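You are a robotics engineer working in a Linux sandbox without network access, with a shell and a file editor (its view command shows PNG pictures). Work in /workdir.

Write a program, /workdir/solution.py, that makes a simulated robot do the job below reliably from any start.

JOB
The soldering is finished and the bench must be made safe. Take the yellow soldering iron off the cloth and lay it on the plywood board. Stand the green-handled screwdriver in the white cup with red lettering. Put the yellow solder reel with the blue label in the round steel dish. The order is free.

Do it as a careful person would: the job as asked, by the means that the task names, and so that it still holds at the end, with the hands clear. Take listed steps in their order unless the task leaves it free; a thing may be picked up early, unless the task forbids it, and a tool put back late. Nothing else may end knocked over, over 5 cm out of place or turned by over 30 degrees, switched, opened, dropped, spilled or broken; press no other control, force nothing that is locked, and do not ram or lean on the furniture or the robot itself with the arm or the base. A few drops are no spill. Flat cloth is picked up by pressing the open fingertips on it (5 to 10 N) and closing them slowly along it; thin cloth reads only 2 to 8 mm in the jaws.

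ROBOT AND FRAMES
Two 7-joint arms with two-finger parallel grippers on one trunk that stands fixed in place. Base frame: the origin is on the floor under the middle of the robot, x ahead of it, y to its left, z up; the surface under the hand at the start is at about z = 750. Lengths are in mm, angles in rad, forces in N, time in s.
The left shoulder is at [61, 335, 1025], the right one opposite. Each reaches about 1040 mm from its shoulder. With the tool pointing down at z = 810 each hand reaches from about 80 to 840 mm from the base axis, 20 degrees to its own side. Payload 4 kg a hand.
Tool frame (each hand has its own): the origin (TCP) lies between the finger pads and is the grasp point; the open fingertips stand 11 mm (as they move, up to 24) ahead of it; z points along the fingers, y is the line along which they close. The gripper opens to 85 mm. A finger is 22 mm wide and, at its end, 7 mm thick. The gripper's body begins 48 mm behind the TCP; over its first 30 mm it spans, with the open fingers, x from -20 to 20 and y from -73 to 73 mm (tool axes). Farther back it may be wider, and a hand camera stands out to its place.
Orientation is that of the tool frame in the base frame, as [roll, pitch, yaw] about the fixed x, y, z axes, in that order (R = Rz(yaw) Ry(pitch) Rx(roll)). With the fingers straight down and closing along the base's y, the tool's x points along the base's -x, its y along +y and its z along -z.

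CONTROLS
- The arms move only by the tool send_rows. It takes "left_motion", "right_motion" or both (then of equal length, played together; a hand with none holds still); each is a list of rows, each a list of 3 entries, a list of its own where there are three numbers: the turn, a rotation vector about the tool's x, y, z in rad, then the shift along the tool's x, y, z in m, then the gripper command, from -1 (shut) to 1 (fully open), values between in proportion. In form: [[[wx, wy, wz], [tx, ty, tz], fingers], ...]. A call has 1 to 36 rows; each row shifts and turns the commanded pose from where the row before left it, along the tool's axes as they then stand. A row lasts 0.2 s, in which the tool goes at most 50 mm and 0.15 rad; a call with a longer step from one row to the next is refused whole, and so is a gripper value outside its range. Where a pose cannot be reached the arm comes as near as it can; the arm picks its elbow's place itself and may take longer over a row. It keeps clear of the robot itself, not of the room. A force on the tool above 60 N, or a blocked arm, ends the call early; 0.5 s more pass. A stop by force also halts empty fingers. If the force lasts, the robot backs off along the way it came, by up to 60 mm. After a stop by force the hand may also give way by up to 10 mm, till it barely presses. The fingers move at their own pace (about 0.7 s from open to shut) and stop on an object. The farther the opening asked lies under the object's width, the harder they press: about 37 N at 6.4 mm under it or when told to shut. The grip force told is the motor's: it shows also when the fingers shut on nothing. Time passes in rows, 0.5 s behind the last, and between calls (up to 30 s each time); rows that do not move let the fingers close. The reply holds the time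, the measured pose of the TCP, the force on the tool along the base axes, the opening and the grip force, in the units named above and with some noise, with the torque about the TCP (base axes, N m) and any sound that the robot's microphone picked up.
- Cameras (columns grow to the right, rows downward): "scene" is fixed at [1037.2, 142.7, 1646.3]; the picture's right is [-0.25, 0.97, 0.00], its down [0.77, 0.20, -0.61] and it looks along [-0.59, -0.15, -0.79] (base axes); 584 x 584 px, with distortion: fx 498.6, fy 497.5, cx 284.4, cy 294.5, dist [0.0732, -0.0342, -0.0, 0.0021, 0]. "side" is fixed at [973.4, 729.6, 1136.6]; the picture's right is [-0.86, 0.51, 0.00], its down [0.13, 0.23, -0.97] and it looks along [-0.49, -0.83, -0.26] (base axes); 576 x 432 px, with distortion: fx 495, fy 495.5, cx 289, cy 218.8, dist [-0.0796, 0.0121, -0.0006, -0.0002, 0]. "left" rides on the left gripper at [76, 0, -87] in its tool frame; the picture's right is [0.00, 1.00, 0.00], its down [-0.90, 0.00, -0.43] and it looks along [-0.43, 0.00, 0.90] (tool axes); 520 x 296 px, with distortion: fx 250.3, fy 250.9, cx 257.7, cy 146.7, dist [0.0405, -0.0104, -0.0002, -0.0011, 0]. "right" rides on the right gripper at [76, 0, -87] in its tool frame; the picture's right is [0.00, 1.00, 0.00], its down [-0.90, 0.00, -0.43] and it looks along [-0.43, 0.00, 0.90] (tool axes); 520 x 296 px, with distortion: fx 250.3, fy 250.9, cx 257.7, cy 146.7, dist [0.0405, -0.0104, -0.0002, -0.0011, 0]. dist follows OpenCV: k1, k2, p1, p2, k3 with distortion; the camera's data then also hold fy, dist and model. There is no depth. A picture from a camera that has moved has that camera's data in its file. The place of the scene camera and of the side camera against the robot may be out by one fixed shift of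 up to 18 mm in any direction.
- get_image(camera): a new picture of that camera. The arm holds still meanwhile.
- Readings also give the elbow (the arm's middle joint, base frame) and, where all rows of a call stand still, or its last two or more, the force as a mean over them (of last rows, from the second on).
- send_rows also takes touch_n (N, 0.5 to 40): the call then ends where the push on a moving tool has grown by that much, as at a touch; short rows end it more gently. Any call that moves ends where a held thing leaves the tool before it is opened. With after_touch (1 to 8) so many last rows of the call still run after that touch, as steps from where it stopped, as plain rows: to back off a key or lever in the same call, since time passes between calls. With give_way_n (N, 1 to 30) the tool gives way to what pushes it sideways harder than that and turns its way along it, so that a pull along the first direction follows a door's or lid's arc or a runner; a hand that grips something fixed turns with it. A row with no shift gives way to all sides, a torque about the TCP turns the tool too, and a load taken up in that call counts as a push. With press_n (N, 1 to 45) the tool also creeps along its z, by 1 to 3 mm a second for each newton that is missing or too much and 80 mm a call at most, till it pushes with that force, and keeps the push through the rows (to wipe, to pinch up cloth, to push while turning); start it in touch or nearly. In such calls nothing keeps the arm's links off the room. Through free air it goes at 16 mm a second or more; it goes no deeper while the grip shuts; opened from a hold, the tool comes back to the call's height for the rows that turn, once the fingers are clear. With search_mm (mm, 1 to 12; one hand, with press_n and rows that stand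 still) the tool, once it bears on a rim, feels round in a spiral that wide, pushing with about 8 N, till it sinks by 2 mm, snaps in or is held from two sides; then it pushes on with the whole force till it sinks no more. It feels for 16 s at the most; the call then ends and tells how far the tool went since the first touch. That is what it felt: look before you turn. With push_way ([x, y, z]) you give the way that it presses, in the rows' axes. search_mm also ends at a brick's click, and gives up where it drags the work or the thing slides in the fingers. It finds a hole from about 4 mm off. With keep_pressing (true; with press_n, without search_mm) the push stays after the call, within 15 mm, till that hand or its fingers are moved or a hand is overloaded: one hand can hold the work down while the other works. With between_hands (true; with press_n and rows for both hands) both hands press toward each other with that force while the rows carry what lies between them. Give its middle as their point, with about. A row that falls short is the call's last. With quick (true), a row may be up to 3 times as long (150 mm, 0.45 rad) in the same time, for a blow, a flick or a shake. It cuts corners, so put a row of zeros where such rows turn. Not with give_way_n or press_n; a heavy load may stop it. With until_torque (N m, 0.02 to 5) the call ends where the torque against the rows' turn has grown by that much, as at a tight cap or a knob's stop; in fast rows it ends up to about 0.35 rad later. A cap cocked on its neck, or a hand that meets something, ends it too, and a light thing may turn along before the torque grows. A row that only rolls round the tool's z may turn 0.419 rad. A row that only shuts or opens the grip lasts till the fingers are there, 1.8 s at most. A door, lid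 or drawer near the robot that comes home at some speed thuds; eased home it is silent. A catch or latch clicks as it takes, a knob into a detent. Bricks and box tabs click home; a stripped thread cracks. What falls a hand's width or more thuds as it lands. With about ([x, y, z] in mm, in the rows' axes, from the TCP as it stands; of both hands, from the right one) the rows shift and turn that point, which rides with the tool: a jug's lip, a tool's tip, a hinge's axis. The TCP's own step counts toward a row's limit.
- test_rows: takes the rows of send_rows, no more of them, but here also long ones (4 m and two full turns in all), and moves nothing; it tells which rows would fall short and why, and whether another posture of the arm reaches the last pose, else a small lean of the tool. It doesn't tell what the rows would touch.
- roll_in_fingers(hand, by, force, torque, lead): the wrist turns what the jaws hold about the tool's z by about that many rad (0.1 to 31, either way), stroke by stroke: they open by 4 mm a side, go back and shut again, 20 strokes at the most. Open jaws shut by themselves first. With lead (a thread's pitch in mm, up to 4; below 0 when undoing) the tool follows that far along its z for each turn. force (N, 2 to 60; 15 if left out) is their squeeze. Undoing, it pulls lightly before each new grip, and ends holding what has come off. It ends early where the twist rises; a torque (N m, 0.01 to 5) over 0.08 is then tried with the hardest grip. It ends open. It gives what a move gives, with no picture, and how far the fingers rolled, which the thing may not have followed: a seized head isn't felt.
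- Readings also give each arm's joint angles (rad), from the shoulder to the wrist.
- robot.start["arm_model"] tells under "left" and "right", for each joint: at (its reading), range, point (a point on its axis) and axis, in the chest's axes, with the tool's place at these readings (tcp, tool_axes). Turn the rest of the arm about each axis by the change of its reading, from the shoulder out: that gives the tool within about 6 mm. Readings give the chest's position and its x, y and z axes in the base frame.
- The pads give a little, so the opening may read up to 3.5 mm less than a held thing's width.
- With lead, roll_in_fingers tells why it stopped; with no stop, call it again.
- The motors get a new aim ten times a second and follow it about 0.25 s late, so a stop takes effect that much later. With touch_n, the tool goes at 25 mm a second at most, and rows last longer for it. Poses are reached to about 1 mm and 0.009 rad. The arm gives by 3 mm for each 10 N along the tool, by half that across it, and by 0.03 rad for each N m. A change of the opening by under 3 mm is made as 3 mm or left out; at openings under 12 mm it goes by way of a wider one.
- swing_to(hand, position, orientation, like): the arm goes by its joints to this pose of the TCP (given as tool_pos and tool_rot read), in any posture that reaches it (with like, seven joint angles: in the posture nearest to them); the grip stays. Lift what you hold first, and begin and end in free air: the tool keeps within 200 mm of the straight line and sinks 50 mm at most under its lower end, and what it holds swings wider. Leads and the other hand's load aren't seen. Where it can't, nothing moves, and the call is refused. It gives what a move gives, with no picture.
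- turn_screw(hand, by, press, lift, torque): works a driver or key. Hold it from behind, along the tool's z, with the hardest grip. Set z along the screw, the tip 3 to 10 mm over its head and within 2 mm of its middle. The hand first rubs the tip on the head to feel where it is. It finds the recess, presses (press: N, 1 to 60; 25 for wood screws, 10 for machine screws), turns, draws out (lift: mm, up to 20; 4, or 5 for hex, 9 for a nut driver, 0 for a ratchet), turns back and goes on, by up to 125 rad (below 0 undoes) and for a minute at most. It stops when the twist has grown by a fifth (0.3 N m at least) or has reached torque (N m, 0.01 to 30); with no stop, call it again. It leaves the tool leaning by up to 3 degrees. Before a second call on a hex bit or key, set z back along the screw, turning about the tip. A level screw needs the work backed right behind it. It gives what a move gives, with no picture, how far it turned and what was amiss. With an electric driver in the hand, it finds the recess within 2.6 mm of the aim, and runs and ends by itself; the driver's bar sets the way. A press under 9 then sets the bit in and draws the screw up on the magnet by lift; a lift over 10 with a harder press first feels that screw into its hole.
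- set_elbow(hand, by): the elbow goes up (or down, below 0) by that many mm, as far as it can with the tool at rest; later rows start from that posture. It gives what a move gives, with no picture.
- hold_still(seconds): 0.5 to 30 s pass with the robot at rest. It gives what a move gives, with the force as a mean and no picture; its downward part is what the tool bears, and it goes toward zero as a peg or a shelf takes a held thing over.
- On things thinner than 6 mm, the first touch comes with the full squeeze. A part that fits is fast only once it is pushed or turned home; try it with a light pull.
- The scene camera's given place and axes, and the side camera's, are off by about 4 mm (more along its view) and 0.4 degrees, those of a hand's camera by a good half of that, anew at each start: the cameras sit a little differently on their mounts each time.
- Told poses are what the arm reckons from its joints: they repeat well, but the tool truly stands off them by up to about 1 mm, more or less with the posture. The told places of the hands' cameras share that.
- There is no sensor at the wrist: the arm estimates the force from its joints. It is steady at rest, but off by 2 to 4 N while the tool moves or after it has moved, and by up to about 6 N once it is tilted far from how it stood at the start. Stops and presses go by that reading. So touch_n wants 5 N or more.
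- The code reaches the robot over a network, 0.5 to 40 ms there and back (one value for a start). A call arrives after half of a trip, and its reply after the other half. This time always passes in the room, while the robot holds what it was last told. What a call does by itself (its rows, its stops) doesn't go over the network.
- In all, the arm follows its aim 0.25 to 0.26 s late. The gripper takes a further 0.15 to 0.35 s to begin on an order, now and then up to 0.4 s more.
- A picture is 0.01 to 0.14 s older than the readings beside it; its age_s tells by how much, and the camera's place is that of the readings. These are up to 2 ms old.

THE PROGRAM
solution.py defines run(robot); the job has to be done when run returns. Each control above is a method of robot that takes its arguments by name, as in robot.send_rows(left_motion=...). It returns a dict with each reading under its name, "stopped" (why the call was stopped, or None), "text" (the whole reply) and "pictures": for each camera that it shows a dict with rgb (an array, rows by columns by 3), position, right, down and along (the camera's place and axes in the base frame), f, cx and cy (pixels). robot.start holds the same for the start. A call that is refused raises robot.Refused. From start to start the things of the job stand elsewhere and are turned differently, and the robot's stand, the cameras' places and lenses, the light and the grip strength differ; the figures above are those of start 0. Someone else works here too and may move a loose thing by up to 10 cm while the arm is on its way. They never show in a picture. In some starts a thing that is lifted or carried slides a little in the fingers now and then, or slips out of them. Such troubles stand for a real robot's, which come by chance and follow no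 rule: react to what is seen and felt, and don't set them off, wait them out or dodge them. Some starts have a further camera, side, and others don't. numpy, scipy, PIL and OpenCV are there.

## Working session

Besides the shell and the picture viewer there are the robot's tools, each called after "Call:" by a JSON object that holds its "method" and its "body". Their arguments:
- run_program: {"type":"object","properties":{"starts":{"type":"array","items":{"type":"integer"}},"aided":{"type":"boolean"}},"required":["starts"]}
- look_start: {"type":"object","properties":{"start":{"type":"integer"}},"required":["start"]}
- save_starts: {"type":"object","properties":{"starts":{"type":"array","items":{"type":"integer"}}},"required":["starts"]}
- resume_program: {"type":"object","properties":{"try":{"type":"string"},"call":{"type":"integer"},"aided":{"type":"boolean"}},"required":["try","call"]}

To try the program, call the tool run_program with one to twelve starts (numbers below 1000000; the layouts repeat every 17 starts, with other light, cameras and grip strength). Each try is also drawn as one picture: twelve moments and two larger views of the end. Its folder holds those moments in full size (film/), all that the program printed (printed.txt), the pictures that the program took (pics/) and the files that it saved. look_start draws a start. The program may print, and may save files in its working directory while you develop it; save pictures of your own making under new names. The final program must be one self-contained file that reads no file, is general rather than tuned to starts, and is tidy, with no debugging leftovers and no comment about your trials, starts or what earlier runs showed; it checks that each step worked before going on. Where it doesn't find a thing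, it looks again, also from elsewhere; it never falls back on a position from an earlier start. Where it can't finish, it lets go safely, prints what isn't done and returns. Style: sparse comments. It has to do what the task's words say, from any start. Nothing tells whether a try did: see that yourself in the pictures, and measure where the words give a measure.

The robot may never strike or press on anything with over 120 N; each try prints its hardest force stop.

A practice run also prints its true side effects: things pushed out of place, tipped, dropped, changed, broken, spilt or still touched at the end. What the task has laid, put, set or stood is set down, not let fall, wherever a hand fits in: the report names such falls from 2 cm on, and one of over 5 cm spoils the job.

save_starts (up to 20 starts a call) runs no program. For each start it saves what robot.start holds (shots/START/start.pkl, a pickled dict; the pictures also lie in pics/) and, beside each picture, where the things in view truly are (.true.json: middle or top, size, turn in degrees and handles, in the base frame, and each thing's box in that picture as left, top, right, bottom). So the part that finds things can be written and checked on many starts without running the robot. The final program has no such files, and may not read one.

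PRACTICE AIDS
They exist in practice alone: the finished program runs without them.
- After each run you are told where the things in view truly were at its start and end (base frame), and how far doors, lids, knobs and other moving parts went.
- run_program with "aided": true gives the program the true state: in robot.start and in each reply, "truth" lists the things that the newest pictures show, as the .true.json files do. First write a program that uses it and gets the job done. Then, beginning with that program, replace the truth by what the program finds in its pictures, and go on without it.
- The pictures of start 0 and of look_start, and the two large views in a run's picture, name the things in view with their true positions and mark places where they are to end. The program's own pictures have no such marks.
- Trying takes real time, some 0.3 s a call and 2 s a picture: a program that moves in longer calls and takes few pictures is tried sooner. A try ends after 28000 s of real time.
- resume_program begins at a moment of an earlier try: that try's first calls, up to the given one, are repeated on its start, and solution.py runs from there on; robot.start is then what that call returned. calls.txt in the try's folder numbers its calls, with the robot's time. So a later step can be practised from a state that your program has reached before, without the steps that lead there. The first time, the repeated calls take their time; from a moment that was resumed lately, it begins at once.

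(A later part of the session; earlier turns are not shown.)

Call:
{"method": "run_program", "body": {"starts": [1,2,3,4,5,6,7,10,12,13,15,16], "aided": true}}

```text
start 1: the program ran to its end; ended at 39 s after 21 calls; force stops 0; side effects: none; picture: runs/008_start1/film.png
truly, at the start (base frame, mm): soldering iron middle [804.0, 115.0, 762.0], turned 90.0 degrees; plywood work board middle [644.0, 30.0, 761.0], turned 90.0 degrees; green screwdriver middle [232.0, 4.0, 756.0], turned -103.0 degrees; white tool cup middle [344.0, -154.0, 803.0], turned -129.0 degrees; solder reel middle [447.0, 337.0, 763.0], turned 11.0 degrees; steel parts dish middle [392.0, 195.0, 757.0], turned 95.0 degrees; red glue box middle [625.0, 410.0, 810.0], turned 95.0 degrees; red screwdriver middle [525.0, 225.0, 756.0], turned 160.0 degrees; steel tweezers middle [514.0, -110.0, 754.0], turned 93.0 degrees; tweezers leg middle [520.0, -120.0, 754.0], turned to -0.0 degrees (shut 0.0, open 5.0); red tool kit box middle [640.0, 402.0, 771.0], turned 84.0 degrees; dark phone mid-frame middle [300.0, 450.0, 753.0], turned 90.0 degrees; black board brush middle [505.0, 65.0, 758.0], turned 87.0 degrees; white usb cable middle [674.0, 440.0, 754.0]; iron stand middle [733.0, -153.0, 792.0], turned 90.0 degrees
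truly, at the end (base frame, mm): soldering iron middle [804.0, 115.0, 762.0], turned 90.0 degrees; plywood work board middle [644.0, 30.0, 761.0], turned 90.0 degrees; green screwdriver middle [232.0, 4.0, 756.0], turned -103.0 degrees; white tool cup middle [344.0, -154.0, 803.0], turned -129.0 degrees; solder reel middle [447.0, 337.0, 763.0], turned 11.0 degrees; steel parts dish middle [392.0, 195.0, 757.0], turned 95.0 degrees; black board brush middle [505.0, 65.0, 758.0], turned 87.0 degrees; dark phone mid-frame middle [300.0, 450.0, 753.0], turned 90.0 degrees; steel tweezers middle [514.0, -110.0, 754.0], turned 93.0 degrees; tweezers leg middle [520.0, -120.0, 754.0], turned to -0.0 degrees (shut 0.0, open 5.0); flux tin middle [330.0, -350.0, 760.0], turned 90.0 degrees; red glue box middle [625.0, 410.0, 810.0], turned 95.0 degrees; red screwdriver middle [525.0, 225.0, 756.0], turned 160.0 degrees
truly, parts that move: tweezers leg turns from 0 (shut) to 5 (open) degrees: -0 at the start, -0 to -0 on the way, -0 at the end
like [-0.49 -0.01 -0.    1.7  -0.    1.46  0.49]
swing None [-0.1  0.   0.1] [-0.382, -0.01, 0.127, 1.696, 0.002, 1.457, 0.515] 6.4
like [ 0.38  0.13  0.    1.55 -0.    1.47 -0.38]
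swing None [0.  0.2 0.4] [0.408, 0.12, 0.052, 1.555, -0.005, 1.466, -0.356] 15.2
left go [416.9 337.  901.4] err [-0.5  0.1 -1.2] rot 0.006 F [-0.2, -0.7, 0.4] w 85.3 gf 0.1 q [0.065, 0.311, 0.113, 2.018, -0.051, 0.822, 0.079] t 17.3
left go [361.9 195.  895.4] err [-0.1 -0.7  0.8] rot 0.006 F [-1.0, 1.1, 0.0] w 85.3 gf 0.1 q [0.443, 0.265, 0.024, 2.105, -0.002, 0.768, -0.421] t 18.7
left go [ 450  150 1000] err [ 0.9  0.6 -1.1] rot 0.003 F [-1.3, 0.2, -0.6] w 85.3 gf 0.0 q [0.215, 0.351, -0.293, 1.602, 0.106, 1.204, 1.044] t 21.9
left go [644.   40.2 997.4] err [-0.5 -0.5  0.9] rot 0.006 F [0.4, 0.5, 0.5] w 85.3 gf 0.0 q [0.405, 0.955, -0.234, 0.506, 0.188, 1.695, 1.052] t 23.7
left go [761.1  95.  888.1] err [-0.8 -0.3 -0.1] rot 0.003 F [-0.2, 0.2, 1.3] w 85.3 gf 0.1 q [0.337, 0.885, -0.117, 1.103, 0.372, 0.764, 0.958] t 25.3
left go [ 450  300 1050] err [-0.4 -0.5  0.2] rot 0.007 F [0.1, -0.3, -0.2] w 85.3 gf 0.0 q [-0.124, 0.213, -0.251, 1.611, 0.058, 1.316, 1.435] t 28.1
left go [ 330  480 1100] err [ 0.2 -0.4  0.9] rot 0.005 F [0.8, -1.1, 0.0] w 85.3 gf 0.0 q [-0.407, -0.009, 0.098, 1.691, 0.005, 1.463, 0.501] t 31.2
right go [ 400 -100 1100] err [ 1.6 -1.  -0.1] rot 0.006 F [0.8, -1.0, -1.4] w 85.3 gf 0.1 q [0.288, 0.26, -0.401, 1.405, 0.098, 1.496, -0.689] t 34.6
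right go [ 315.9 -154.  1003.2] err [0.7 0.4 0.2] rot 0.004 F [0.2, -0.3, -1.1] w 85.3 gf 0.0 q [0.227, 0.079, -0.401, 1.932, 0.038, 1.136, -0.642] t 36.7
right go [205.8   4.  914. ] err [ 0.7 -0.7 -1.1] rot 0.003 F [-2.2, -0.2, -1.2] w 85.3 gf 0.0 q [0.749, 0.354, -0.527, 1.962, 0.234, 0.887, -1.398] t 39.2

start 2: the program ran to its end; ended at 41 s after 21 calls; force stops 0; side effects: none; picture: runs/008_start2/film.png
truly, at the start (base frame, mm): soldering iron middle [804.0, 165.0, 762.0], turned 90.0 degrees; plywood work board middle [644.0, 80.0, 761.0], turned 90.0 degrees; green screwdriver middle [278.0, 48.0, 756.0], turned -45.0 degrees; white tool cup middle [425.0, -322.0, 803.0], turned -2.0 degrees; solder reel middle [422.0, 406.0, 763.0], turned -179.0 degrees; steel parts dish middle [405.0, 160.0, 757.0], turned -11.0 degrees; red screwdriver middle [525.0, 275.0, 756.0], turned 160.0 degrees; black board brush middle [505.0, 115.0, 758.0], turned 87.0 degrees; red glue box middle [625.0, 460.0, 810.0], turned 95.0 degrees; steel tweezers middle [514.0, -60.0, 754.0], turned 93.0 degrees; tweezers leg middle [520.0, -70.0, 754.0], turned to -0.0 degrees (shut 0.0, open 5.0); red tool kit box middle [640.0, 452.0, 771.0], turned 84.0 degrees; small green sensor board middle [722.0, 161.0, 757.0], turned 100.0 degrees; pale phone mid-frame middle [540.0, -280.0, 753.0], turned 95.0 degrees; flux tin middle [330.0, -300.0, 760.0], turned 90.0 degrees; opened white phone middle [728.0, 134.0, 753.0], turned 86.0 degrees
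truly, at the end (base frame, mm): soldering iron middle [804.0, 165.0, 762.0], turned 90.0 degrees; plywood work board middle [644.0, 80.0, 761.0], turned 90.0 degrees; green screwdriver middle [278.0, 48.0, 756.0], turned -45.0 degrees; white tool cup middle [425.0, -322.0, 803.0], turned -2.0 degrees; solder reel middle [422.0, 406.0, 763.0], turned -179.0 degrees; steel parts dish middle [405.0, 160.0, 757.0], turned -11.0 degrees; black board brush middle [505.0, 115.0, 758.0], turned 87.0 degrees; steel tweezers middle [514.0, -60.0, 754.0], turned 93.0 degrees; tweezers leg middle [520.0, -70.0, 754.0], turned to -0.0 degrees (shut 0.0, open 5.0); dark phone mid-frame middle [300.0, 500.0, 753.0], turned 90.0 degrees; flux tin middle [330.0, -300.0, 760.0], turned 90.0 degrees; red screwdriver middle [525.0, 275.0, 756.0], turned 160.0 degrees; red glue box middle [625.0, 460.0, 810.0], turned 95.0 degrees
truly, parts that move: tweezers leg turns from 0 (shut) to 5 (open) degrees: -0 at the start, -0 to -0 on the way, -0 at the end
like [-0.49 -0.01 -0.    1.7  -0.    1.46  0.49]
swing None [-0.3  0.3  0.1] [-0.367, -0.014, 0.143, 1.698, 0.002, 1.456, 0.513] 6.3
like [ 0.38  0.13  0.    1.55 -0.    1.47 -0.38]
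swing None [-0.1 -0.7  0.4] [0.346, 0.126, -0.021, 1.548, 0.003, 1.471, -0.365] 16.1
left go [391.9 406.  901.4] err [-0.2  0.3 -0.5] rot 0.003 F [-0.9, 1.0, -1.1] w 85.3 gf 0.0 q [-0.087, 0.276, 0.178, 2.07, -0.07, 0.801, 0.311] t 18.3
left go [374.9 160.  895.4] err [ 0.3 -0.7 -0.4] rot 0.004 F [0.9, 2.2, -0.6] w 85.3 gf 0.0 q [0.513, 0.321, 0.023, 2.021, -0.005, 0.799, -0.487] t 20.4
left go [ 450  150 1000] err [0.2 1.6 1.2] rot 0.004 F [-2.2, 1.0, -1.6] w 85.3 gf 0.0 q [0.236, 0.34, -0.264, 1.606, 0.094, 1.203, 1.052] t 23.5
left go [644.   90.2 997.4] err [ 0.7 -0.7 -0.7] rot 0.005 F [-0.4, 2.4, 1.2] w 85.3 gf 0.1 q [0.321, 0.871, -0.211, 0.684, 0.159, 1.599, 1.112] t 25.2
left go [761.1 145.  888.1] err [-0.   0.1  0.7] rot 0.002 F [-2.8, 0.2, -1.9] w 85.3 gf 0.1 q [0.26, 0.845, -0.106, 1.183, 0.333, 0.709, 1.049] t 26.9
left go [ 450  300 1050] err [ 0.2  0.2 -0.3] rot 0.008 F [-1.1, 0.2, -2.0] w 85.3 gf 0.0 q [-0.145, 0.216, -0.269, 1.611, 0.056, 1.314, 1.442] t 29.4
left go [ 330  480 1100] err [0.1 0.6 1.7] rot 0.012 F [-1.4, 1.8, -1.7] w 85.3 gf 0.1 q [-0.421, -0.003, 0.082, 1.684, 0.01, 1.468, 0.497] t 32.5
right go [ 400 -100 1100] err [ 2.3 -0.7 -0.4] rot 0.006 F [0.6, -1.9, -0.4] w 85.3 gf 0.0 q [0.298, 0.264, -0.389, 1.401, 0.098, 1.497, -0.688] t 35.1
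right go [ 396.9 -322.  1003.2] err [-0.7 -0.4  0.5] rot 0.005 F [0.5, 0.2, 0.8] w 85.3 gf 0.0 q [-0.141, 0.122, -0.176, 1.874, 0.021, 1.141, -0.04] t 37.2
right go [251.8  48.  914. ] err [ 1.9  0.3 -0.3] rot 0.004 F [-0.3, 0.1, 0.8] w 85.3 gf 0.1 q [0.766, 0.468, -0.468, 1.772, 0.255, 0.962, -1.337] t 40.7

start 3: the program ran to its end; ended at 38 s after 21 calls; force stops 0; side effects: none; picture: runs/008_start3/film.png
truly, at the start (base frame, mm): soldering iron middle [804.0, 115.0, 762.0], turned 90.0 degrees; plywood work board middle [644.0, 30.0, 761.0], turned 90.0 degrees; green screwdriver middle [345.0, -63.0, 756.0], turned 73.0 degrees; white tool cup middle [263.0, -218.0, 803.0], turned -72.0 degrees; solder reel middle [275.0, 245.0, 763.0], turned 59.0 degrees; steel parts dish middle [374.0, 136.0, 757.0], turned 62.0 degrees; steel tweezers middle [514.0, -110.0, 754.0], turned 93.0 degrees; tweezers leg middle [520.0, -120.0, 754.0], turned to -0.0 degrees (shut 0.0, open 5.0); red screwdriver middle [525.0, 225.0, 756.0], turned 160.0 degrees; black board brush middle [505.0, 65.0, 758.0], turned 87.0 degrees; pale phone mid-frame middle [540.0, -330.0, 753.0], turned 95.0 degrees; flux tin middle [330.0, -350.0, 760.0], turned 90.0 degrees; iron stand middle [733.0, -153.0, 792.0], turned 90.0 degrees
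truly, at the end (base frame, mm): soldering iron middle [804.0, 115.0, 762.0], turned 90.0 degrees; plywood work board middle [644.0, 30.0, 761.0], turned 90.0 degrees; green screwdriver middle [345.0, -63.0, 756.0], turned 73.0 degrees; white tool cup middle [263.0, -218.0, 803.0], turned -72.0 degrees; solder reel middle [275.0, 245.0, 763.0], turned 59.0 degrees; steel parts dish middle [374.0, 136.0, 757.0], turned 62.0 degrees; steel tweezers middle [514.0, -110.0, 754.0], turned 93.0 degrees; tweezers leg middle [520.0, -120.0, 754.0], turned to -0.0 degrees (shut 0.0, open 5.0); black board brush middle [505.0, 65.0, 758.0], turned 87.0 degrees; flux tin middle [330.0, -350.0, 760.0], turned 90.0 degrees; dark phone mid-frame middle [300.0, 450.0, 753.0], turned 90.0 degrees; pale phone mid-frame middle [540.0, -330.0, 753.0], turned 95.0 degrees; red screwdriver middle [525.0, 225.0, 756.0], turned 160.0 degrees; red glue box middle [625.0, 410.0, 810.0], turned 95.0 degrees; iron stand middle [733.0, -153.0, 792.0], turned 90.0 degrees; blue main board middle [735.0, -70.0, 751.0], turned 62.0 degrees
truly, parts that move: tweezers leg turns from 0 (shut) to 5 (open) degrees: -0 at the start, -0 to -0 on the way, -0 at the end
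like [-0.49 -0.01 -0.    1.7  -0.    1.46  0.49]
swing None [ 0.1 -0.3  0.3] [-0.431, -0.007, 0.079, 1.693, 0.002, 1.461, 0.511] 6.4
like [ 0.38  0.13  0.    1.55 -0.    1.47 -0.38]
swing None [0.3 0.2 0.3] [0.356, 0.124, -0.007, 1.55, 0.002, 1.468, -0.363] 15.8
left go [244.9 245.  901.4] err [-0.3  0.   0.4] rot 0.002 F [1.3, 0.1, 0.4] w 85.1 gf 0.1 q [0.363, -0.012, -0.063, 2.426, 0.002, 0.73, -0.428] t 17.9
left go [343.9 136.  895.4] err [-0.2 -0.9 -0.5] rot 0.005 F [1.8, 1.5, 0.2] w 85.1 gf 0.0 q [0.504, 0.304, -0.119, 2.058, 0.052, 0.787, -0.654] t 19.4
left go [ 450  150 1000] err [0.2 1.8 0.6] rot 0.009 F [0.8, 0.3, -1.1] w 85.1 gf 0.0 q [0.122, 0.358, -0.417, 1.604, 0.147, 1.206, 0.998] t 22.6
left go [644.   40.2 997.4] err [-0.5 -1.2 -0.3] rot 0.005 F [1.1, 1.8, -0.7] w 85.1 gf 0.0 q [0.386, 0.965, -0.33, 0.504, 0.269, 1.698, 1.03] t 24.4
left go [761.1  95.  888.1] err [-0.3  0.   0.9] rot 0.003 F [1.1, 1.3, 0.3] w 85.1 gf 0.0 q [0.297, 0.894, -0.206, 1.093, 0.464, 0.791, 0.909] t 25.9
left go [ 450  300 1050] err [-0.5 -0.6 -1.4] rot 0.007 F [1.4, 0.3, 0.2] w 85.1 gf 0.0 q [-0.236, 0.225, -0.393, 1.613, 0.091, 1.314, 1.398] t 28.7
left go [ 330  480 1100] err [-0.9 -0.2  0.8] rot 0.002 F [1.7, 0.3, 0.1] w 85.1 gf 0.0 q [-0.534, -0.009, -0.019, 1.691, -0.002, 1.461, 0.513] t 31.8
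right go [ 400 -100 1100] err [ 0.6  0.2 -0.2] rot 0.005 F [-0.1, 0.8, 0.0] w 85.1 gf 0.1 q [0.201, 0.276, -0.538, 1.403, 0.143, 1.499, -0.735] t 34.5
right go [ 234.9 -218.  1003.2] err [-0.4 -0.9 -0.5] rot 0.008 F [-0.4, 1.1, 0.2] w 85.1 gf 0.1 q [0.024, -0.213, -0.421, 2.168, -0.093, 1.162, -0.403] t 36.2
right go [318.8 -63.  914. ] err [-0.6  1.8 -0.2] rot 0.009 F [-0.8, 0.3, 0.0] w 85.1 gf 0.0 q [0.354, 0.384, -0.583, 1.929, 0.257, 0.906, -1.059] t 37.9

start 4: the program ran to its end; ended at 40 s after 21 calls; force stops 0; side effects: none; picture: runs/008_start4/film.png
truly, at the start (base frame, mm): soldering iron middle [804.0, 115.0, 762.0], turned 90.0 degrees; plywood work board middle [644.0, 30.0, 761.0], turned 90.0 degrees; green screwdriver middle [355.0, -27.0, 756.0], turned 97.0 degrees; white tool cup middle [335.0, -177.0, 803.0], turned -102.0 degrees; solder reel middle [260.0, 195.0, 763.0], turned 7.0 degrees; steel parts dish middle [446.0, -84.0, 757.0], turned -72.0 degrees; red screwdriver middle [525.0, 225.0, 756.0], turned 160.0 degrees; black board brush middle [505.0, 65.0, 758.0], turned 87.0 degrees; red glue box middle [625.0, 410.0, 810.0], turned 95.0 degrees; dark phone mid-frame middle [300.0, 450.0, 753.0], turned 90.0 degrees; red tool kit box middle [640.0, 402.0, 771.0], turned 84.0 degrees; steel tweezers middle [514.0, -110.0, 754.0], turned 93.0 degrees
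truly, at the end (base frame, mm): soldering iron middle [804.0, 115.0, 762.0], turned 90.0 degrees; plywood work board middle [644.0, 30.0, 761.0], turned 90.0 degrees; green screwdriver middle [355.0, -27.0, 756.0], turned 97.0 degrees; white tool cup middle [335.0, -177.0, 803.0], turned -102.0 degrees; solder reel middle [260.0, 195.0, 763.0], turned 7.0 degrees; steel parts dish middle [446.0, -84.0, 757.0], turned -72.0 degrees; steel tweezers middle [514.0, -110.0, 754.0], turned 93.0 degrees; black board brush middle [505.0, 65.0, 758.0], turned 87.0 degrees; tweezers leg middle [520.0, -120.0, 754.0], turned to -0.0 degrees (shut 0.0, open 5.0); dark phone mid-frame middle [300.0, 450.0, 753.0], turned 90.0 degrees; flux tin middle [330.0, -350.0, 760.0], turned 90.0 degrees; red screwdriver middle [525.0, 225.0, 756.0], turned 160.0 degrees; pale phone mid-frame middle [540.0, -330.0, 753.0], turned 95.0 degrees; red glue box middle [625.0, 410.0, 810.0], turned 95.0 degrees; iron stand middle [733.0, -153.0, 792.0], turned 90.0 degrees; phone battery middle [726.0, 56.0, 754.0], turned 87.0 degrees
truly, parts that move: tweezers leg turns from 0 (shut) to 5 (open) degrees: -0 at the start, -0 to -0 on the way, -0 at the end
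like [-0.49 -0.01 -0.    1.7  -0.    1.46  0.49]
swing None [0.2 0.  0.1] [-0.073, -0.019, 0.433, 1.703, 0.005, 1.459, 0.51] 6.7
like [ 0.38  0.13  0.    1.55 -0.    1.47 -0.38]
swing None [-0.1  0.  -0.2] [0.293, 0.126, -0.084, 1.55, 0.014, 1.466, -0.375] 16.0
left go [229.9 195.  901.4] err [-0.6 -0.7  0.7] rot 0.003 F [1.0, 1.8, -0.2] w 85.2 gf 0.1 q [0.428, 0.023, -0.246, 2.388, 0.01, 0.73, -0.679] t 17.9
left go [415.9 -84.  895.4] err [ 1.6  0.3 -0.4] rot 0.003 F [0.6, 1.2, -0.1] w 85.2 gf 0.0 q [0.766, 0.7, -0.161, 1.353, 0.115, 1.1, -0.941] t 20.3
left go [ 450  150 1000] err [-2.   1.7 -0.3] rot 0.01 F [1.5, 1.6, -1.1] w 85.2 gf 0.0 q [0.016, 0.379, -0.572, 1.609, 0.209, 1.21, 0.939] t 23.4
left go [644.   40.2 997.4] err [1.1 0.8 0.2] rot 0.006 F [1.5, 1.0, -0.1] w 85.2 gf 0.1 q [0.372, 0.97, -0.386, 0.499, 0.321, 1.703, 1.011] t 26.1
left go [761.1  95.  888.1] err [ 0.9 -0.8 -1.9] rot 0.009 F [0.7, 1.9, -1.1] w 85.2 gf 0.2 q [0.255, 0.915, -0.302, 1.08, 0.565, 0.817, 0.864] t 28.4
left go [ 450  300 1050] err [-2.8 -2.2 -0.5] rot 0.008 F [-0.4, 2.5, -0.1] w 85.2 gf 0.0 q [-0.328, 0.236, -0.518, 1.613, 0.122, 1.318, 1.358] t 31.2
left go [ 330  480 1100] err [0.4 1.1 0.2] rot 0.006 F [1.7, 0.5, -0.2] w 85.2 gf 0.0 q [-0.642, 0.003, -0.127, 1.682, 0.0, 1.463, 0.511] t 34.4
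right go [ 400 -100 1100] err [ 0.8  0.2 -2.2] rot 0.006 F [-0.2, -1.2, 0.5] w 85.2 gf 0.0 q [0.497, 0.243, -0.129, 1.414, 0.035, 1.491, -0.623] t 37.0
right go [ 306.9 -177.  1003.2] err [-0.5  0.6  0.5] rot 0.011 F [0.8, -0.5, 1.3] w 85.2 gf 0.1 q [0.431, 0.01, -0.119, 1.995, -0.002, 1.129, -0.555] t 38.3
right go [328.8 -27.  914. ] err [ 0.3 -0.4 -0.9] rot 0.009 F [-0.9, -2.1, 1.4] w 85.2 gf 0.1 q [0.686, 0.398, -0.206, 1.836, 0.098, 0.927, -0.935] t 40.0

start 5: the program ran to its end; ended at 39 s after 21 calls; force stops 0; side effects: none; picture: runs/008_start5/film.png
truly, at the start (base frame, mm): soldering iron middle [804.0, 165.0, 762.0], turned 90.0 degrees; plywood work board middle [644.0, 80.0, 761.0], turned 90.0 degrees; green screwdriver middle [344.0, 174.0, 756.0], turned 106.0 degrees; white tool cup middle [272.0, -30.0, 803.0], turned 117.0 degrees; solder reel middle [283.0, 293.0, 763.0], turned 34.0 degrees; steel parts dish middle [394.0, 393.0, 757.0], turned -32.0 degrees; steel tweezers middle [514.0, -60.0, 754.0], turned 93.0 degrees; tweezers leg middle [520.0, -70.0, 754.0], turned to -0.0 degrees (shut 0.0, open 5.0); black board brush middle [505.0, 115.0, 758.0], turned 87.0 degrees; red glue box middle [625.0, 460.0, 810.0], turned 95.0 degrees; red screwdriver middle [525.0, 275.0, 756.0], turned 160.0 degrees; dark phone mid-frame middle [300.0, 500.0, 753.0], turned 90.0 degrees; red tool kit box middle [640.0, 452.0, 771.0], turned 84.0 degrees; flux tin middle [330.0, -300.0, 760.0], turned 90.0 degrees
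truly, at the end (base frame, mm): soldering iron middle [804.0, 165.0, 762.0], turned 90.0 degrees; plywood work board middle [644.0, 80.0, 761.0], turned 90.0 degrees; green screwdriver middle [344.0, 174.0, 756.0], turned 106.0 degrees; white tool cup middle [272.0, -30.0, 803.0], turned 117.0 degrees; solder reel middle [283.0, 293.0, 763.0], turned 34.0 degrees; steel parts dish middle [394.0, 393.0, 757.0], turned -32.0 degrees; black board brush middle [505.0, 115.0, 758.0], turned 87.0 degrees; red screwdriver middle [525.0, 275.0, 756.0], turned 160.0 degrees; dark phone mid-frame middle [300.0, 500.0, 753.0], turned 90.0 degrees; steel tweezers middle [514.0, -60.0, 754.0], turned 93.0 degrees; tweezers leg middle [520.0, -70.0, 754.0], turned to -0.0 degrees (shut 0.0, open 5.0); red glue box middle [625.0, 460.0, 810.0], turned 95.0 degrees; small green sensor board middle [722.0, 162.0, 757.0], turned 100.0 degrees; opened white phone middle [728.0, 134.0, 753.0], turned 86.0 degrees; phone battery middle [726.0, 106.0, 754.0], turned 88.0 degrees; red tool kit box middle [640.0, 452.0, 771.0], turned 84.0 degrees
truly, parts that move: tweezers leg turns from 0 (shut) to 5 (open) degrees: -0 at the start, -0 to -0 on the way, -0 at the end
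like [-0.49 -0.01 -0.    1.7  -0.    1.46  0.49]
swing None [-0.3 -0.5  0. ] [-0.239, -0.016, 0.276, 1.7, 0.0, 1.457, 0.513] 6.1
like [ 0.38  0.13  0.    1.55 -0.    1.47 -0.38]
swing None [-0.2  0.2 -0.1] [0.4, 0.124, 0.042, 1.553, -0.002, 1.47, -0.358] 15.1
left go [252.9 293.  901.4] err [-0.7 -1.4 -0.9] rot 0.004 F [0.5, 1.5, -0.6] w 85.0 gf 0.0 q [0.288, -0.033, 0.099, 2.45, 0.002, 0.723, -0.188] t 17.1
left go [363.9 393.  895.4] err [0.4 1.2 0.1] rot 0.003 F [1.1, -0.9, -0.3] w 85.0 gf 0.1 q [0.017, 0.23, 0.276, 2.166, -0.094, 0.756, 0.321] t 18.5
left go [ 450  150 1000] err [ 1.3 -0.8 -0.3] rot 0.006 F [0.9, 0.9, -1.8] w 85.0 gf 0.1 q [0.311, 0.344, -0.169, 1.599, 0.065, 1.208, 1.075] t 21.7
left go [644.   90.2 997.4] err [ 0.3 -0.  -1. ] rot 0.006 F [-0.7, 0.7, 0.8] w 85.0 gf 0.1 q [0.344, 0.866, -0.136, 0.686, 0.103, 1.599, 1.143] t 23.4
left go [761.1 145.  888.1] err [-0.   0.6  1.3] rot 0.01 F [-0.8, -1.6, -1.8] w 85.0 gf 0.1 q [0.286, 0.838, -0.045, 1.192, 0.255, 0.689, 1.094] t 24.9
left go [ 450  300 1050] err [-0.6 -1.2  0.3] rot 0.009 F [2.0, 0.5, -1.5] w 85.0 gf 0.1 q [-0.063, 0.209, -0.182, 1.613, 0.045, 1.318, 1.445] t 27.5
left go [ 330  480 1100] err [ 0.4 -0.1  0.5] rot 0.004 F [0.5, -2.1, -0.8] w 85.0 gf 0.1 q [-0.346, -0.012, 0.161, 1.695, 0.003, 1.459, 0.501] t 30.6
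right go [ 400 -100 1100] err [-0.1 -1.  -2.1] rot 0.004 F [-0.3, 0.2, -0.4] w 85.0 gf 0.0 q [0.384, 0.248, -0.278, 1.415, 0.07, 1.491, -0.66] t 33.9
right go [ 243.9  -30.  1003.2] err [-0.7  0.7 -0.6] rot 0.004 F [0.6, 0.3, 0.3] w 85.0 gf 0.0 q [0.67, 0.182, -0.415, 1.822, 0.082, 1.157, -1.112] t 36.2
right go [317.8 174.  914. ] err [ 0.7 -0.6  0.8] rot 0.004 F [-0.1, 0.9, 0.2] w 85.0 gf 0.1 q [0.923, 0.744, -0.335, 1.234, 0.243, 1.206, -1.264] t 38.7

start 6: the program ran to its end; ended at 41 s after 21 calls; force stops 0; side effects: none; picture: runs/008_start6/film.png
truly, at the start (base frame, mm): soldering iron middle [804.0, 115.0, 762.0], turned 90.0 degrees; plywood work board middle [644.0, 30.0, 761.0], turned 90.0 degrees; green screwdriver middle [372.0, 158.0, 756.0], turned 175.0 degrees; white tool cup middle [293.0, -241.0, 803.0], turned -104.0 degrees; solder reel middle [271.0, 94.0, 763.0], turned -86.0 degrees; steel parts dish middle [390.0, 34.0, 757.0], turned 70.0 degrees; red screwdriver middle [525.0, 225.0, 756.0], turned 160.0 degrees; red glue box middle [625.0, 410.0, 810.0], turned 95.0 degrees; red tool kit box middle [640.0, 402.0, 771.0], turned 84.0 degrees; black board brush middle [505.0, 65.0, 758.0], turned 87.0 degrees; dark phone mid-frame middle [300.0, 450.0, 753.0], turned 90.0 degrees; steel tweezers middle [514.0, -110.0, 754.0], turned 93.0 degrees; tweezers leg middle [520.0, -120.0, 754.0], turned to -0.0 degrees (shut 0.0, open 5.0); white usb cable middle [674.0, 440.0, 754.0]; white charger middle [754.0, 388.0, 762.0], turned 180.0 degrees; small green sensor board middle [722.0, 111.0, 757.0], turned 100.0 degrees
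truly, at the end (base frame, mm): soldering iron middle [804.0, 115.0, 762.0], turned 90.0 degrees; plywood work board middle [644.0, 30.0, 761.0], turned 90.0 degrees; green screwdriver middle [372.0, 158.0, 756.0], turned 175.0 degrees; white tool cup middle [293.0, -241.0, 803.0], turned -104.0 degrees; solder reel middle [271.0, 94.0, 763.0], turned -86.0 degrees; steel parts dish middle [390.0, 34.0, 757.0], turned 70.0 degrees; black board brush middle [505.0, 65.0, 758.0], turned 87.0 degrees; red screwdriver middle [525.0, 225.0, 756.0], turned 160.0 degrees; dark phone mid-frame middle [300.0, 450.0, 753.0], turned 90.0 degrees; steel tweezers middle [514.0, -110.0, 754.0], turned 93.0 degrees; tweezers leg middle [520.0, -120.0, 754.0], turned to -0.0 degrees (shut 0.0, open 5.0); red glue box middle [625.0, 410.0, 810.0], turned 95.0 degrees; red tool kit box middle [640.0, 402.0, 771.0], turned 84.0 degrees; small green sensor board middle [722.0, 111.0, 757.0], turned 100.0 degrees; opened white phone middle [728.0, 84.0, 753.0], turned 86.0 degrees; phone battery middle [726.0, 56.0, 754.0], turned 87.0 degrees
truly, parts that move: tweezers leg turns from 0 (shut) to 5 (open) degrees: -0 at the start, -0 to -0 on the way, -0 at the end
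like [-0.49 -0.01 -0.    1.7  -0.    1.46  0.49]
swing None [ 0.3  0.2 -0.4] [-0.185, -0.016, 0.321, 1.702, 0.007, 1.456, 0.501] 6.4
like [ 0.38  0.13  0.    1.55 -0.    1.47 -0.38]
swing None [ 0.2 -0.5  0.1] [0.288, 0.127, -0.091, 1.55, 0.016, 1.468, -0.38] 16.4
left go [240.9  94.  901.4] err [-1.6  0.5 -0.3] rot 0.003 F [2.4, 3.2, 0.0] w 85.2 gf 0.1 q [0.719, 0.201, -0.225, 2.183, 0.061, 0.764, -0.986] t 18.4
left go [359.9  34.  895.4] err [ 1.  -1.2  0. ] rot 0.011 F [1.7, 2.3, -0.6] w 85.2 gf 0.0 q [0.644, 0.452, -0.176, 1.815, 0.091, 0.881, -0.853] t 19.8
left go [ 450  150 1000] err [-1.7 -0.3  2.4] rot 0.009 F [1.4, 1.3, -0.5] w 85.2 gf 0.0 q [0.072, 0.368, -0.511, 1.602, 0.195, 1.215, 0.948] t 23.0
left go [644.   40.2 997.4] err [ 1.   0.8 -2. ] rot 0.007 F [1.7, 2.2, -1.8] w 85.2 gf 0.0 q [0.37, 0.977, -0.401, 0.497, 0.333, 1.707, 1.011] t 24.9
left go [761.1  95.  888.1] err [-0.5 -0.1  1. ] rot 0.005 F [0.7, 0.6, -2.0] w 85.2 gf 0.1 q [0.267, 0.901, -0.274, 1.093, 0.539, 0.805, 0.873] t 26.6
left go [ 450  300 1050] err [-1.  -1.8 -0.9] rot 0.008 F [1.7, 2.4, -0.9] w 85.2 gf 0.0 q [-0.326, 0.239, -0.513, 1.609, 0.12, 1.318, 1.363] t 29.4
left go [ 330  480 1100] err [-0.7 -0.6  0.4] rot 0.01 F [1.5, 1.1, 0.0] w 85.2 gf 0.2 q [-0.635, -0.003, -0.127, 1.688, 0.003, 1.463, 0.501] t 32.7
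right go [ 400 -100 1100] err [-1.  -0.8  0.8] rot 0.005 F [-0.6, 0.0, 0.9] w 85.2 gf 0.1 q [0.417, 0.237, -0.232, 1.415, 0.056, 1.491, -0.644] t 36.1
right go [ 264.9 -241.  1003.2] err [-1.3 -0.9 -0.9] rot 0.005 F [-0.9, 0.5, 1.1] w 85.2 gf 0.1 q [0.25, -0.155, -0.126, 2.147, -0.024, 1.147, -0.361] t 37.9
right go [345.8 158.  914. ] err [ 0.5  0.  -2.5] rot 0.01 F [1.0, 0.2, 1.2] w 85.2 gf 0.1 q [0.881, 0.749, -0.307, 1.23, 0.22, 1.206, -1.189] t 40.6

start 7: the program ran to its end; ended at 38 s after 21 calls; force stops 0; side effects: none; picture: runs/008_start7/film.png
truly, at the start (base frame, mm): soldering iron middle [804.0, 115.0, 762.0], turned 90.0 degrees; plywood work board middle [644.0, 30.0, 761.0], turned 90.0 degrees; green screwdriver middle [283.0, -217.0, 756.0], turned -150.0 degrees; white tool cup middle [391.0, -113.0, 803.0], turned 90.0 degrees; solder reel middle [372.0, 243.0, 763.0], turned -126.0 degrees; steel parts dish middle [355.0, 141.0, 757.0], turned -172.0 degrees; steel tweezers middle [514.0, -110.0, 754.0], turned 93.0 degrees; tweezers leg middle [520.0, -120.0, 754.0], turned to -0.0 degrees (shut 0.0, open 5.0); black board brush middle [505.0, 65.0, 758.0], turned 87.0 degrees; pale phone mid-frame middle [540.0, -330.0, 753.0], turned 95.0 degrees; iron stand middle [733.0, -153.0, 792.0], turned 90.0 degrees; flux tin middle [330.0, -350.0, 760.0], turned 90.0 degrees
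truly, at the end (base frame, mm): soldering iron middle [804.0, 115.0, 762.0], turned 90.0 degrees; plywood work board middle [644.0, 30.0, 761.0], turned 90.0 degrees; green screwdriver middle [283.0, -217.0, 756.0], turned -150.0 degrees; white tool cup middle [391.0, -113.0, 803.0], turned 90.0 degrees; solder reel middle [372.0, 243.0, 763.0], turned -126.0 degrees; steel parts dish middle [355.0, 141.0, 757.0], turned -172.0 degrees; flux tin middle [330.0, -350.0, 760.0], turned 90.0 degrees; steel tweezers middle [514.0, -110.0, 754.0], turned 93.0 degrees; tweezers leg middle [520.0, -120.0, 754.0], turned to -0.0 degrees (shut 0.0, open 5.0); pale phone mid-frame middle [540.0, -330.0, 753.0], turned 95.0 degrees; dark phone mid-frame middle [300.0, 450.0, 753.0], turned 90.0 degrees; red glue box middle [625.0, 410.0, 810.0], turned 95.0 degrees; black board brush middle [505.0, 65.0, 758.0], turned 87.0 degrees
truly, parts that move: tweezers leg turns from 0 (shut) to 5 (open) degrees: -0 at the start, -0 to -0 on the way, -0 at the end
like [-0.49 -0.01 -0.    1.7  -0.    1.46  0.49]
swing None [0.1 0.2 0.5] [-0.367, -0.012, 0.14, 1.696, 0.003, 1.456, 0.51] 6.5
like [ 0.38  0.13  0.    1.55 -0.    1.47 -0.38]
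swing None [ 0.3 -0.1 -0.1] [0.325, 0.126, -0.042, 1.552, 0.003, 1.466, -0.365] 15.5
left go [341.9 243.  901.4] err [-0.6  0.5 -0.2] rot 0.003 F [-0.9, 1.4, 2.2] w 85.1 gf 0.0 q [0.267, 0.187, -0.03, 2.194, 0.005, 0.761, -0.298] t 17.2
left go [324.9 141.  895.4] err [ 0.5 -0.4 -0.7] rot 0.007 F [0.2, 1.2, 0.7] w 85.1 gf 0.1 q [0.532, 0.267, -0.106, 2.11, 0.049, 0.768, -0.672] t 18.4
left go [ 450  150 1000] err [-0.5  1.1  1.2] rot 0.003 F [0.2, 1.6, 2.0] w 85.1 gf 0.1 q [0.185, 0.349, -0.333, 1.602, 0.119, 1.208, 1.03] t 21.5
left go [644.   40.2 997.4] err [ 1.   0.6 -0.2] rot 0.004 F [-1.2, 0.4, 1.8] w 85.1 gf 0.0 q [0.396, 0.956, -0.264, 0.513, 0.215, 1.686, 1.044] t 23.3
left go [761.1  95.  888.1] err [-0.4 -0.1  1.5] rot 0.005 F [-2.3, 0.9, 2.2] w 85.1 gf 0.0 q [0.312, 0.892, -0.175, 1.089, 0.431, 0.791, 0.932] t 24.8
left go [ 450  300 1050] err [-1.8 -1.2 -2.6] rot 0.01 F [0.1, 0.6, -0.4] w 85.1 gf 0.1 q [-0.201, 0.22, -0.351, 1.621, 0.082, 1.307, 1.405] t 27.7
left go [ 330  480 1100] err [-0.2  0.6  0.4] rot 0.007 F [0.7, 2.0, 1.4] w 85.1 gf 0.0 q [-0.497, -0.003, 0.016, 1.688, 0.0, 1.464, 0.51] t 30.8
right go [ 400 -100 1100] err [ 1.5 -1.4  1.1] rot 0.003 F [-0.4, -0.4, -1.5] w 85.1 gf 0.0 q [0.297, 0.258, -0.393, 1.403, 0.098, 1.497, -0.682] t 34.1
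right go [ 362.9 -113.  1003.2] err [-0.2  1.4 -0.1] rot 0.007 F [-0.4, 0.4, -1.6] w 85.1 gf 0.1 q [0.302, 0.227, -0.393, 1.765, 0.093, 1.169, -0.73] t 36.0
right go [ 256.8 -217.   914. ] err [-0.8 -0.2  0. ] rot 0.003 F [-0.3, 1.5, -0.8] w 85.1 gf 0.1 q [0.168, 0.021, -0.349, 2.337, 0.009, 0.787, -0.522] t 37.5

start 10: the program ran to its end; ended at 42 s after 21 calls; force stops 0; side effects: none; picture: runs/008_start10/film.png
truly, at the start (base frame, mm): soldering iron middle [854.0, 115.0, 762.0], turned 90.0 degrees; plywood work board middle [694.0, 30.0, 761.0], turned 90.0 degrees; green screwdriver middle [334.0, 21.0, 756.0], turned 117.0 degrees; white tool cup middle [427.0, -227.0, 803.0], turned -30.0 degrees; solder reel middle [343.0, 141.0, 763.0], turned -117.0 degrees; steel parts dish middle [398.0, -90.0, 757.0], turned 105.0 degrees; steel tweezers middle [564.0, -110.0, 754.0], turned 93.0 degrees; tweezers leg middle [570.0, -120.0, 754.0], turned to -0.0 degrees (shut 0.0, open 5.0); flux tin middle [380.0, -350.0, 760.0], turned 90.0 degrees; black board brush middle [555.0, 65.0, 758.0], turned 87.0 degrees; red screwdriver middle [575.0, 225.0, 756.0], turned 160.0 degrees; pale phone mid-frame middle [590.0, -330.0, 753.0], turned 95.0 degrees
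truly, at the end (base frame, mm): soldering iron middle [854.0, 115.0, 762.0], turned 90.0 degrees; plywood work board middle [694.0, 30.0, 761.0], turned 90.0 degrees; green screwdriver middle [334.0, 21.0, 756.0], turned 117.0 degrees; white tool cup middle [427.0, -227.0, 803.0], turned -30.0 degrees; solder reel middle [343.0, 141.0, 763.0], turned -117.0 degrees; steel parts dish middle [398.0, -90.0, 757.0], turned 105.0 degrees; black board brush middle [555.0, 65.0, 758.0], turned 87.0 degrees; steel tweezers middle [564.0, -110.0, 754.0], turned 93.0 degrees; tweezers leg middle [570.0, -120.0, 754.0], turned to -0.0 degrees (shut 0.0, open 5.0); dark phone mid-frame middle [350.0, 450.0, 753.0], turned 90.0 degrees; red screwdriver middle [575.0, 225.0, 756.0], turned 160.0 degrees; flux tin middle [380.0, -350.0, 760.0], turned 90.0 degrees
truly, parts that move: tweezers leg turns from 0 (shut) to 5 (open) degrees: -0 at the start, -0 to -0 on the way, -0 at the end
like [-0.49 -0.01 -0.    1.7  -0.    1.46  0.49]
swing None [0.  0.7 0.4] [-0.586, -0.007, -0.08, 1.691, 0.003, 1.456, 0.508] 6.5
like [ 0.38  0.13  0.    1.55 -0.    1.47 -0.38]
swing None [ 0.3  0.5 -0.2] [0.309, 0.126, -0.063, 1.55, 0.01, 1.468, -0.37] 15.9
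left go [312.9 141.  901.4] err [-0.9 -0.9 -0.1] rot 0.003 F [-0.5, 0.3, 1.3] w 85.2 gf 0.0 q [0.548, 0.23, -0.112, 2.135, 0.037, 0.777, -0.684] t 17.6
left go [367.9 -90.  895.4] err [ 0.8 -0.2  0.1] rot 0.003 F [-0.8, 0.1, 0.9] w 85.2 gf 0.1 q [0.866, 0.642, -0.117, 1.459, 0.084, 1.045, -1.002] t 19.3
left go [ 450  150 1000] err [-0.1  0.5 -0.2] rot 0.007 F [-0.2, -0.6, 0.3] w 85.2 gf 0.2 q [0.072, 0.374, -0.496, 1.602, 0.182, 1.21, 0.969] t 22.4
left go [694.   40.2 997.4] err [-16.6   8.1  -2.1] rot 0.005 F [-0.6, -0.2, 1.5] w 85.2 gf 0.0 q [0.422, 1.169, -0.34, 0.04, 0.337, 1.937, 1.133] t 25.3
left go [811.1  95.  888.1] err [ 0.9 -0.5 -0.3] rot 0.003 F [-0.3, 0.6, 1.4] w 85.2 gf 0.1 q [0.29, 1.028, -0.215, 0.81, 0.429, 0.925, 1.018] t 27.8
left go [ 450  300 1050] err [-0.2  0.7 -0.7] rot 0.008 F [0.9, 0.0, 1.4] w 85.2 gf 0.0 q [-0.267, 0.229, -0.422, 1.609, 0.091, 1.316, 1.403] t 30.7
left go [ 330  480 1100] err [ 0.3 -0.4  0.8] rot 0.003 F [0.0, -0.8, 1.5] w 85.2 gf 0.2 q [-0.56, -0.005, -0.051, 1.689, 0.002, 1.461, 0.513] t 33.8
right go [ 400 -100 1100] err [ 1.1 -1.1  1.1] rot 0.004 F [-0.6, -1.5, -0.5] w 85.2 gf 0.0 q [0.164, 0.283, -0.581, 1.398, 0.152, 1.504, -0.738] t 37.1
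right go [ 398.9 -227.  1003.2] err [0.1 2.  0.6] rot 0.002 F [-0.4, -0.4, -0.7] w 85.2 gf 0.1 q [-0.117, 0.192, -0.487, 1.813, 0.096, 1.159, -0.401] t 39.2
right go [307.8  21.  914. ] err [ 1.7 -1.7 -1.2] rot 0.004 F [-1.8, 0.7, -1.3] w 85.2 gf 0.1 q [0.585, 0.485, -0.518, 1.759, 0.283, 0.969, -1.216] t 41.9

start 12: the program ran to its end; ended at 42 s after 21 calls; force stops 0; side effects: none; picture: runs/008_start12/film.png
truly, at the start (base frame, mm): soldering iron middle [804.0, 165.0, 762.0], turned 90.0 degrees; plywood work board middle [644.0, 80.0, 761.0], turned 90.0 degrees; green screwdriver middle [456.0, -134.0, 756.0], turned 70.0 degrees; white tool cup middle [310.0, -101.0, 803.0], turned -117.0 degrees; solder reel middle [249.0, 176.0, 763.0], turned 138.0 degrees; steel parts dish middle [429.0, 361.0, 757.0], turned 131.0 degrees; steel tweezers middle [514.0, -60.0, 754.0], turned 93.0 degrees; tweezers leg middle [520.0, -70.0, 754.0], turned to -0.0 degrees (shut 0.0, open 5.0); pale phone mid-frame middle [540.0, -280.0, 753.0], turned 95.0 degrees; flux tin middle [330.0, -300.0, 760.0], turned 90.0 degrees; red screwdriver middle [525.0, 275.0, 756.0], turned 160.0 degrees; iron stand middle [733.0, -103.0, 792.0], turned 90.0 degrees; black board brush middle [505.0, 115.0, 758.0], turned 87.0 degrees; brass wool middle [739.0, -103.0, 764.0], turned 90.0 degrees; dark phone mid-frame middle [300.0, 500.0, 753.0], turned 90.0 degrees; red glue box middle [625.0, 460.0, 810.0], turned 95.0 degrees
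truly, at the end (base frame, mm): soldering iron middle [804.0, 165.0, 762.0], turned 90.0 degrees; plywood work board middle [644.0, 80.0, 761.0], turned 90.0 degrees; green screwdriver middle [456.0, -134.0, 756.0], turned 70.0 degrees; white tool cup middle [310.0, -101.0, 803.0], turned -117.0 degrees; solder reel middle [249.0, 176.0, 763.0], turned 138.0 degrees; steel parts dish middle [429.0, 361.0, 757.0], turned 131.0 degrees; steel tweezers middle [514.0, -60.0, 754.0], turned 93.0 degrees; tweezers leg middle [520.0, -70.0, 754.0], turned to -0.0 degrees (shut 0.0, open 5.0); flux tin middle [330.0, -300.0, 760.0], turned 90.0 degrees; pale phone mid-frame middle [540.0, -280.0, 753.0], turned 95.0 degrees; black board brush middle [505.0, 115.0, 758.0], turned 87.0 degrees; iron stand middle [733.0, -103.0, 792.0], turned 90.0 degrees; brass wool middle [739.0, -103.0, 764.0], turned 90.0 degrees; dark phone mid-frame middle [300.0, 500.0, 753.0], turned 90.0 degrees; blue main board middle [735.0, -20.0, 751.0], turned 62.0 degrees; tip sponge middle [789.0, -103.0, 760.0]
truly, parts that move: tweezers leg turns from 0 (shut) to 5 (open) degrees: -0 at the start, -0 to -0 on the way, -0 at the end
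like [-0.49 -0.01 -0.    1.7  -0.    1.46  0.49]
swing None [ 0.1 -0.3  0.2] [-0.419, -0.007, 0.094, 1.693, 0.0, 1.459, 0.515] 6.4
like [ 0.38  0.13  0.    1.55 -0.    1.47 -0.38]
swing None [-0.2  0.3  0.2] [0.408, 0.12, 0.056, 1.555, -0.007, 1.466, -0.353] 15.6
left go [218.9 176.  901.4] err [-0.8  0.9  0. ] rot 0.002 F [-1.0, 0.2, -0.5] w 85.3 gf 0.0 q [0.599, 0.03, -0.169, 2.384, 0.01, 0.728, -0.775] t 17.7
left go [398.9 361.  895.4] err [ 0.9 -1.1 -0.8] rot 0.002 F [-0.1, -1.3, -1.7] w 85.3 gf 0.0 q [0.033, 0.288, 0.159, 2.079, -0.066, 0.78, 0.166] t 20.5
left go [ 450  150 1000] err [-0.5 -1.2 -0.3] rot 0.004 F [-1.6, -0.1, -1.6] w 85.3 gf 0.1 q [0.243, 0.349, -0.264, 1.599, 0.096, 1.21, 1.047] t 23.8
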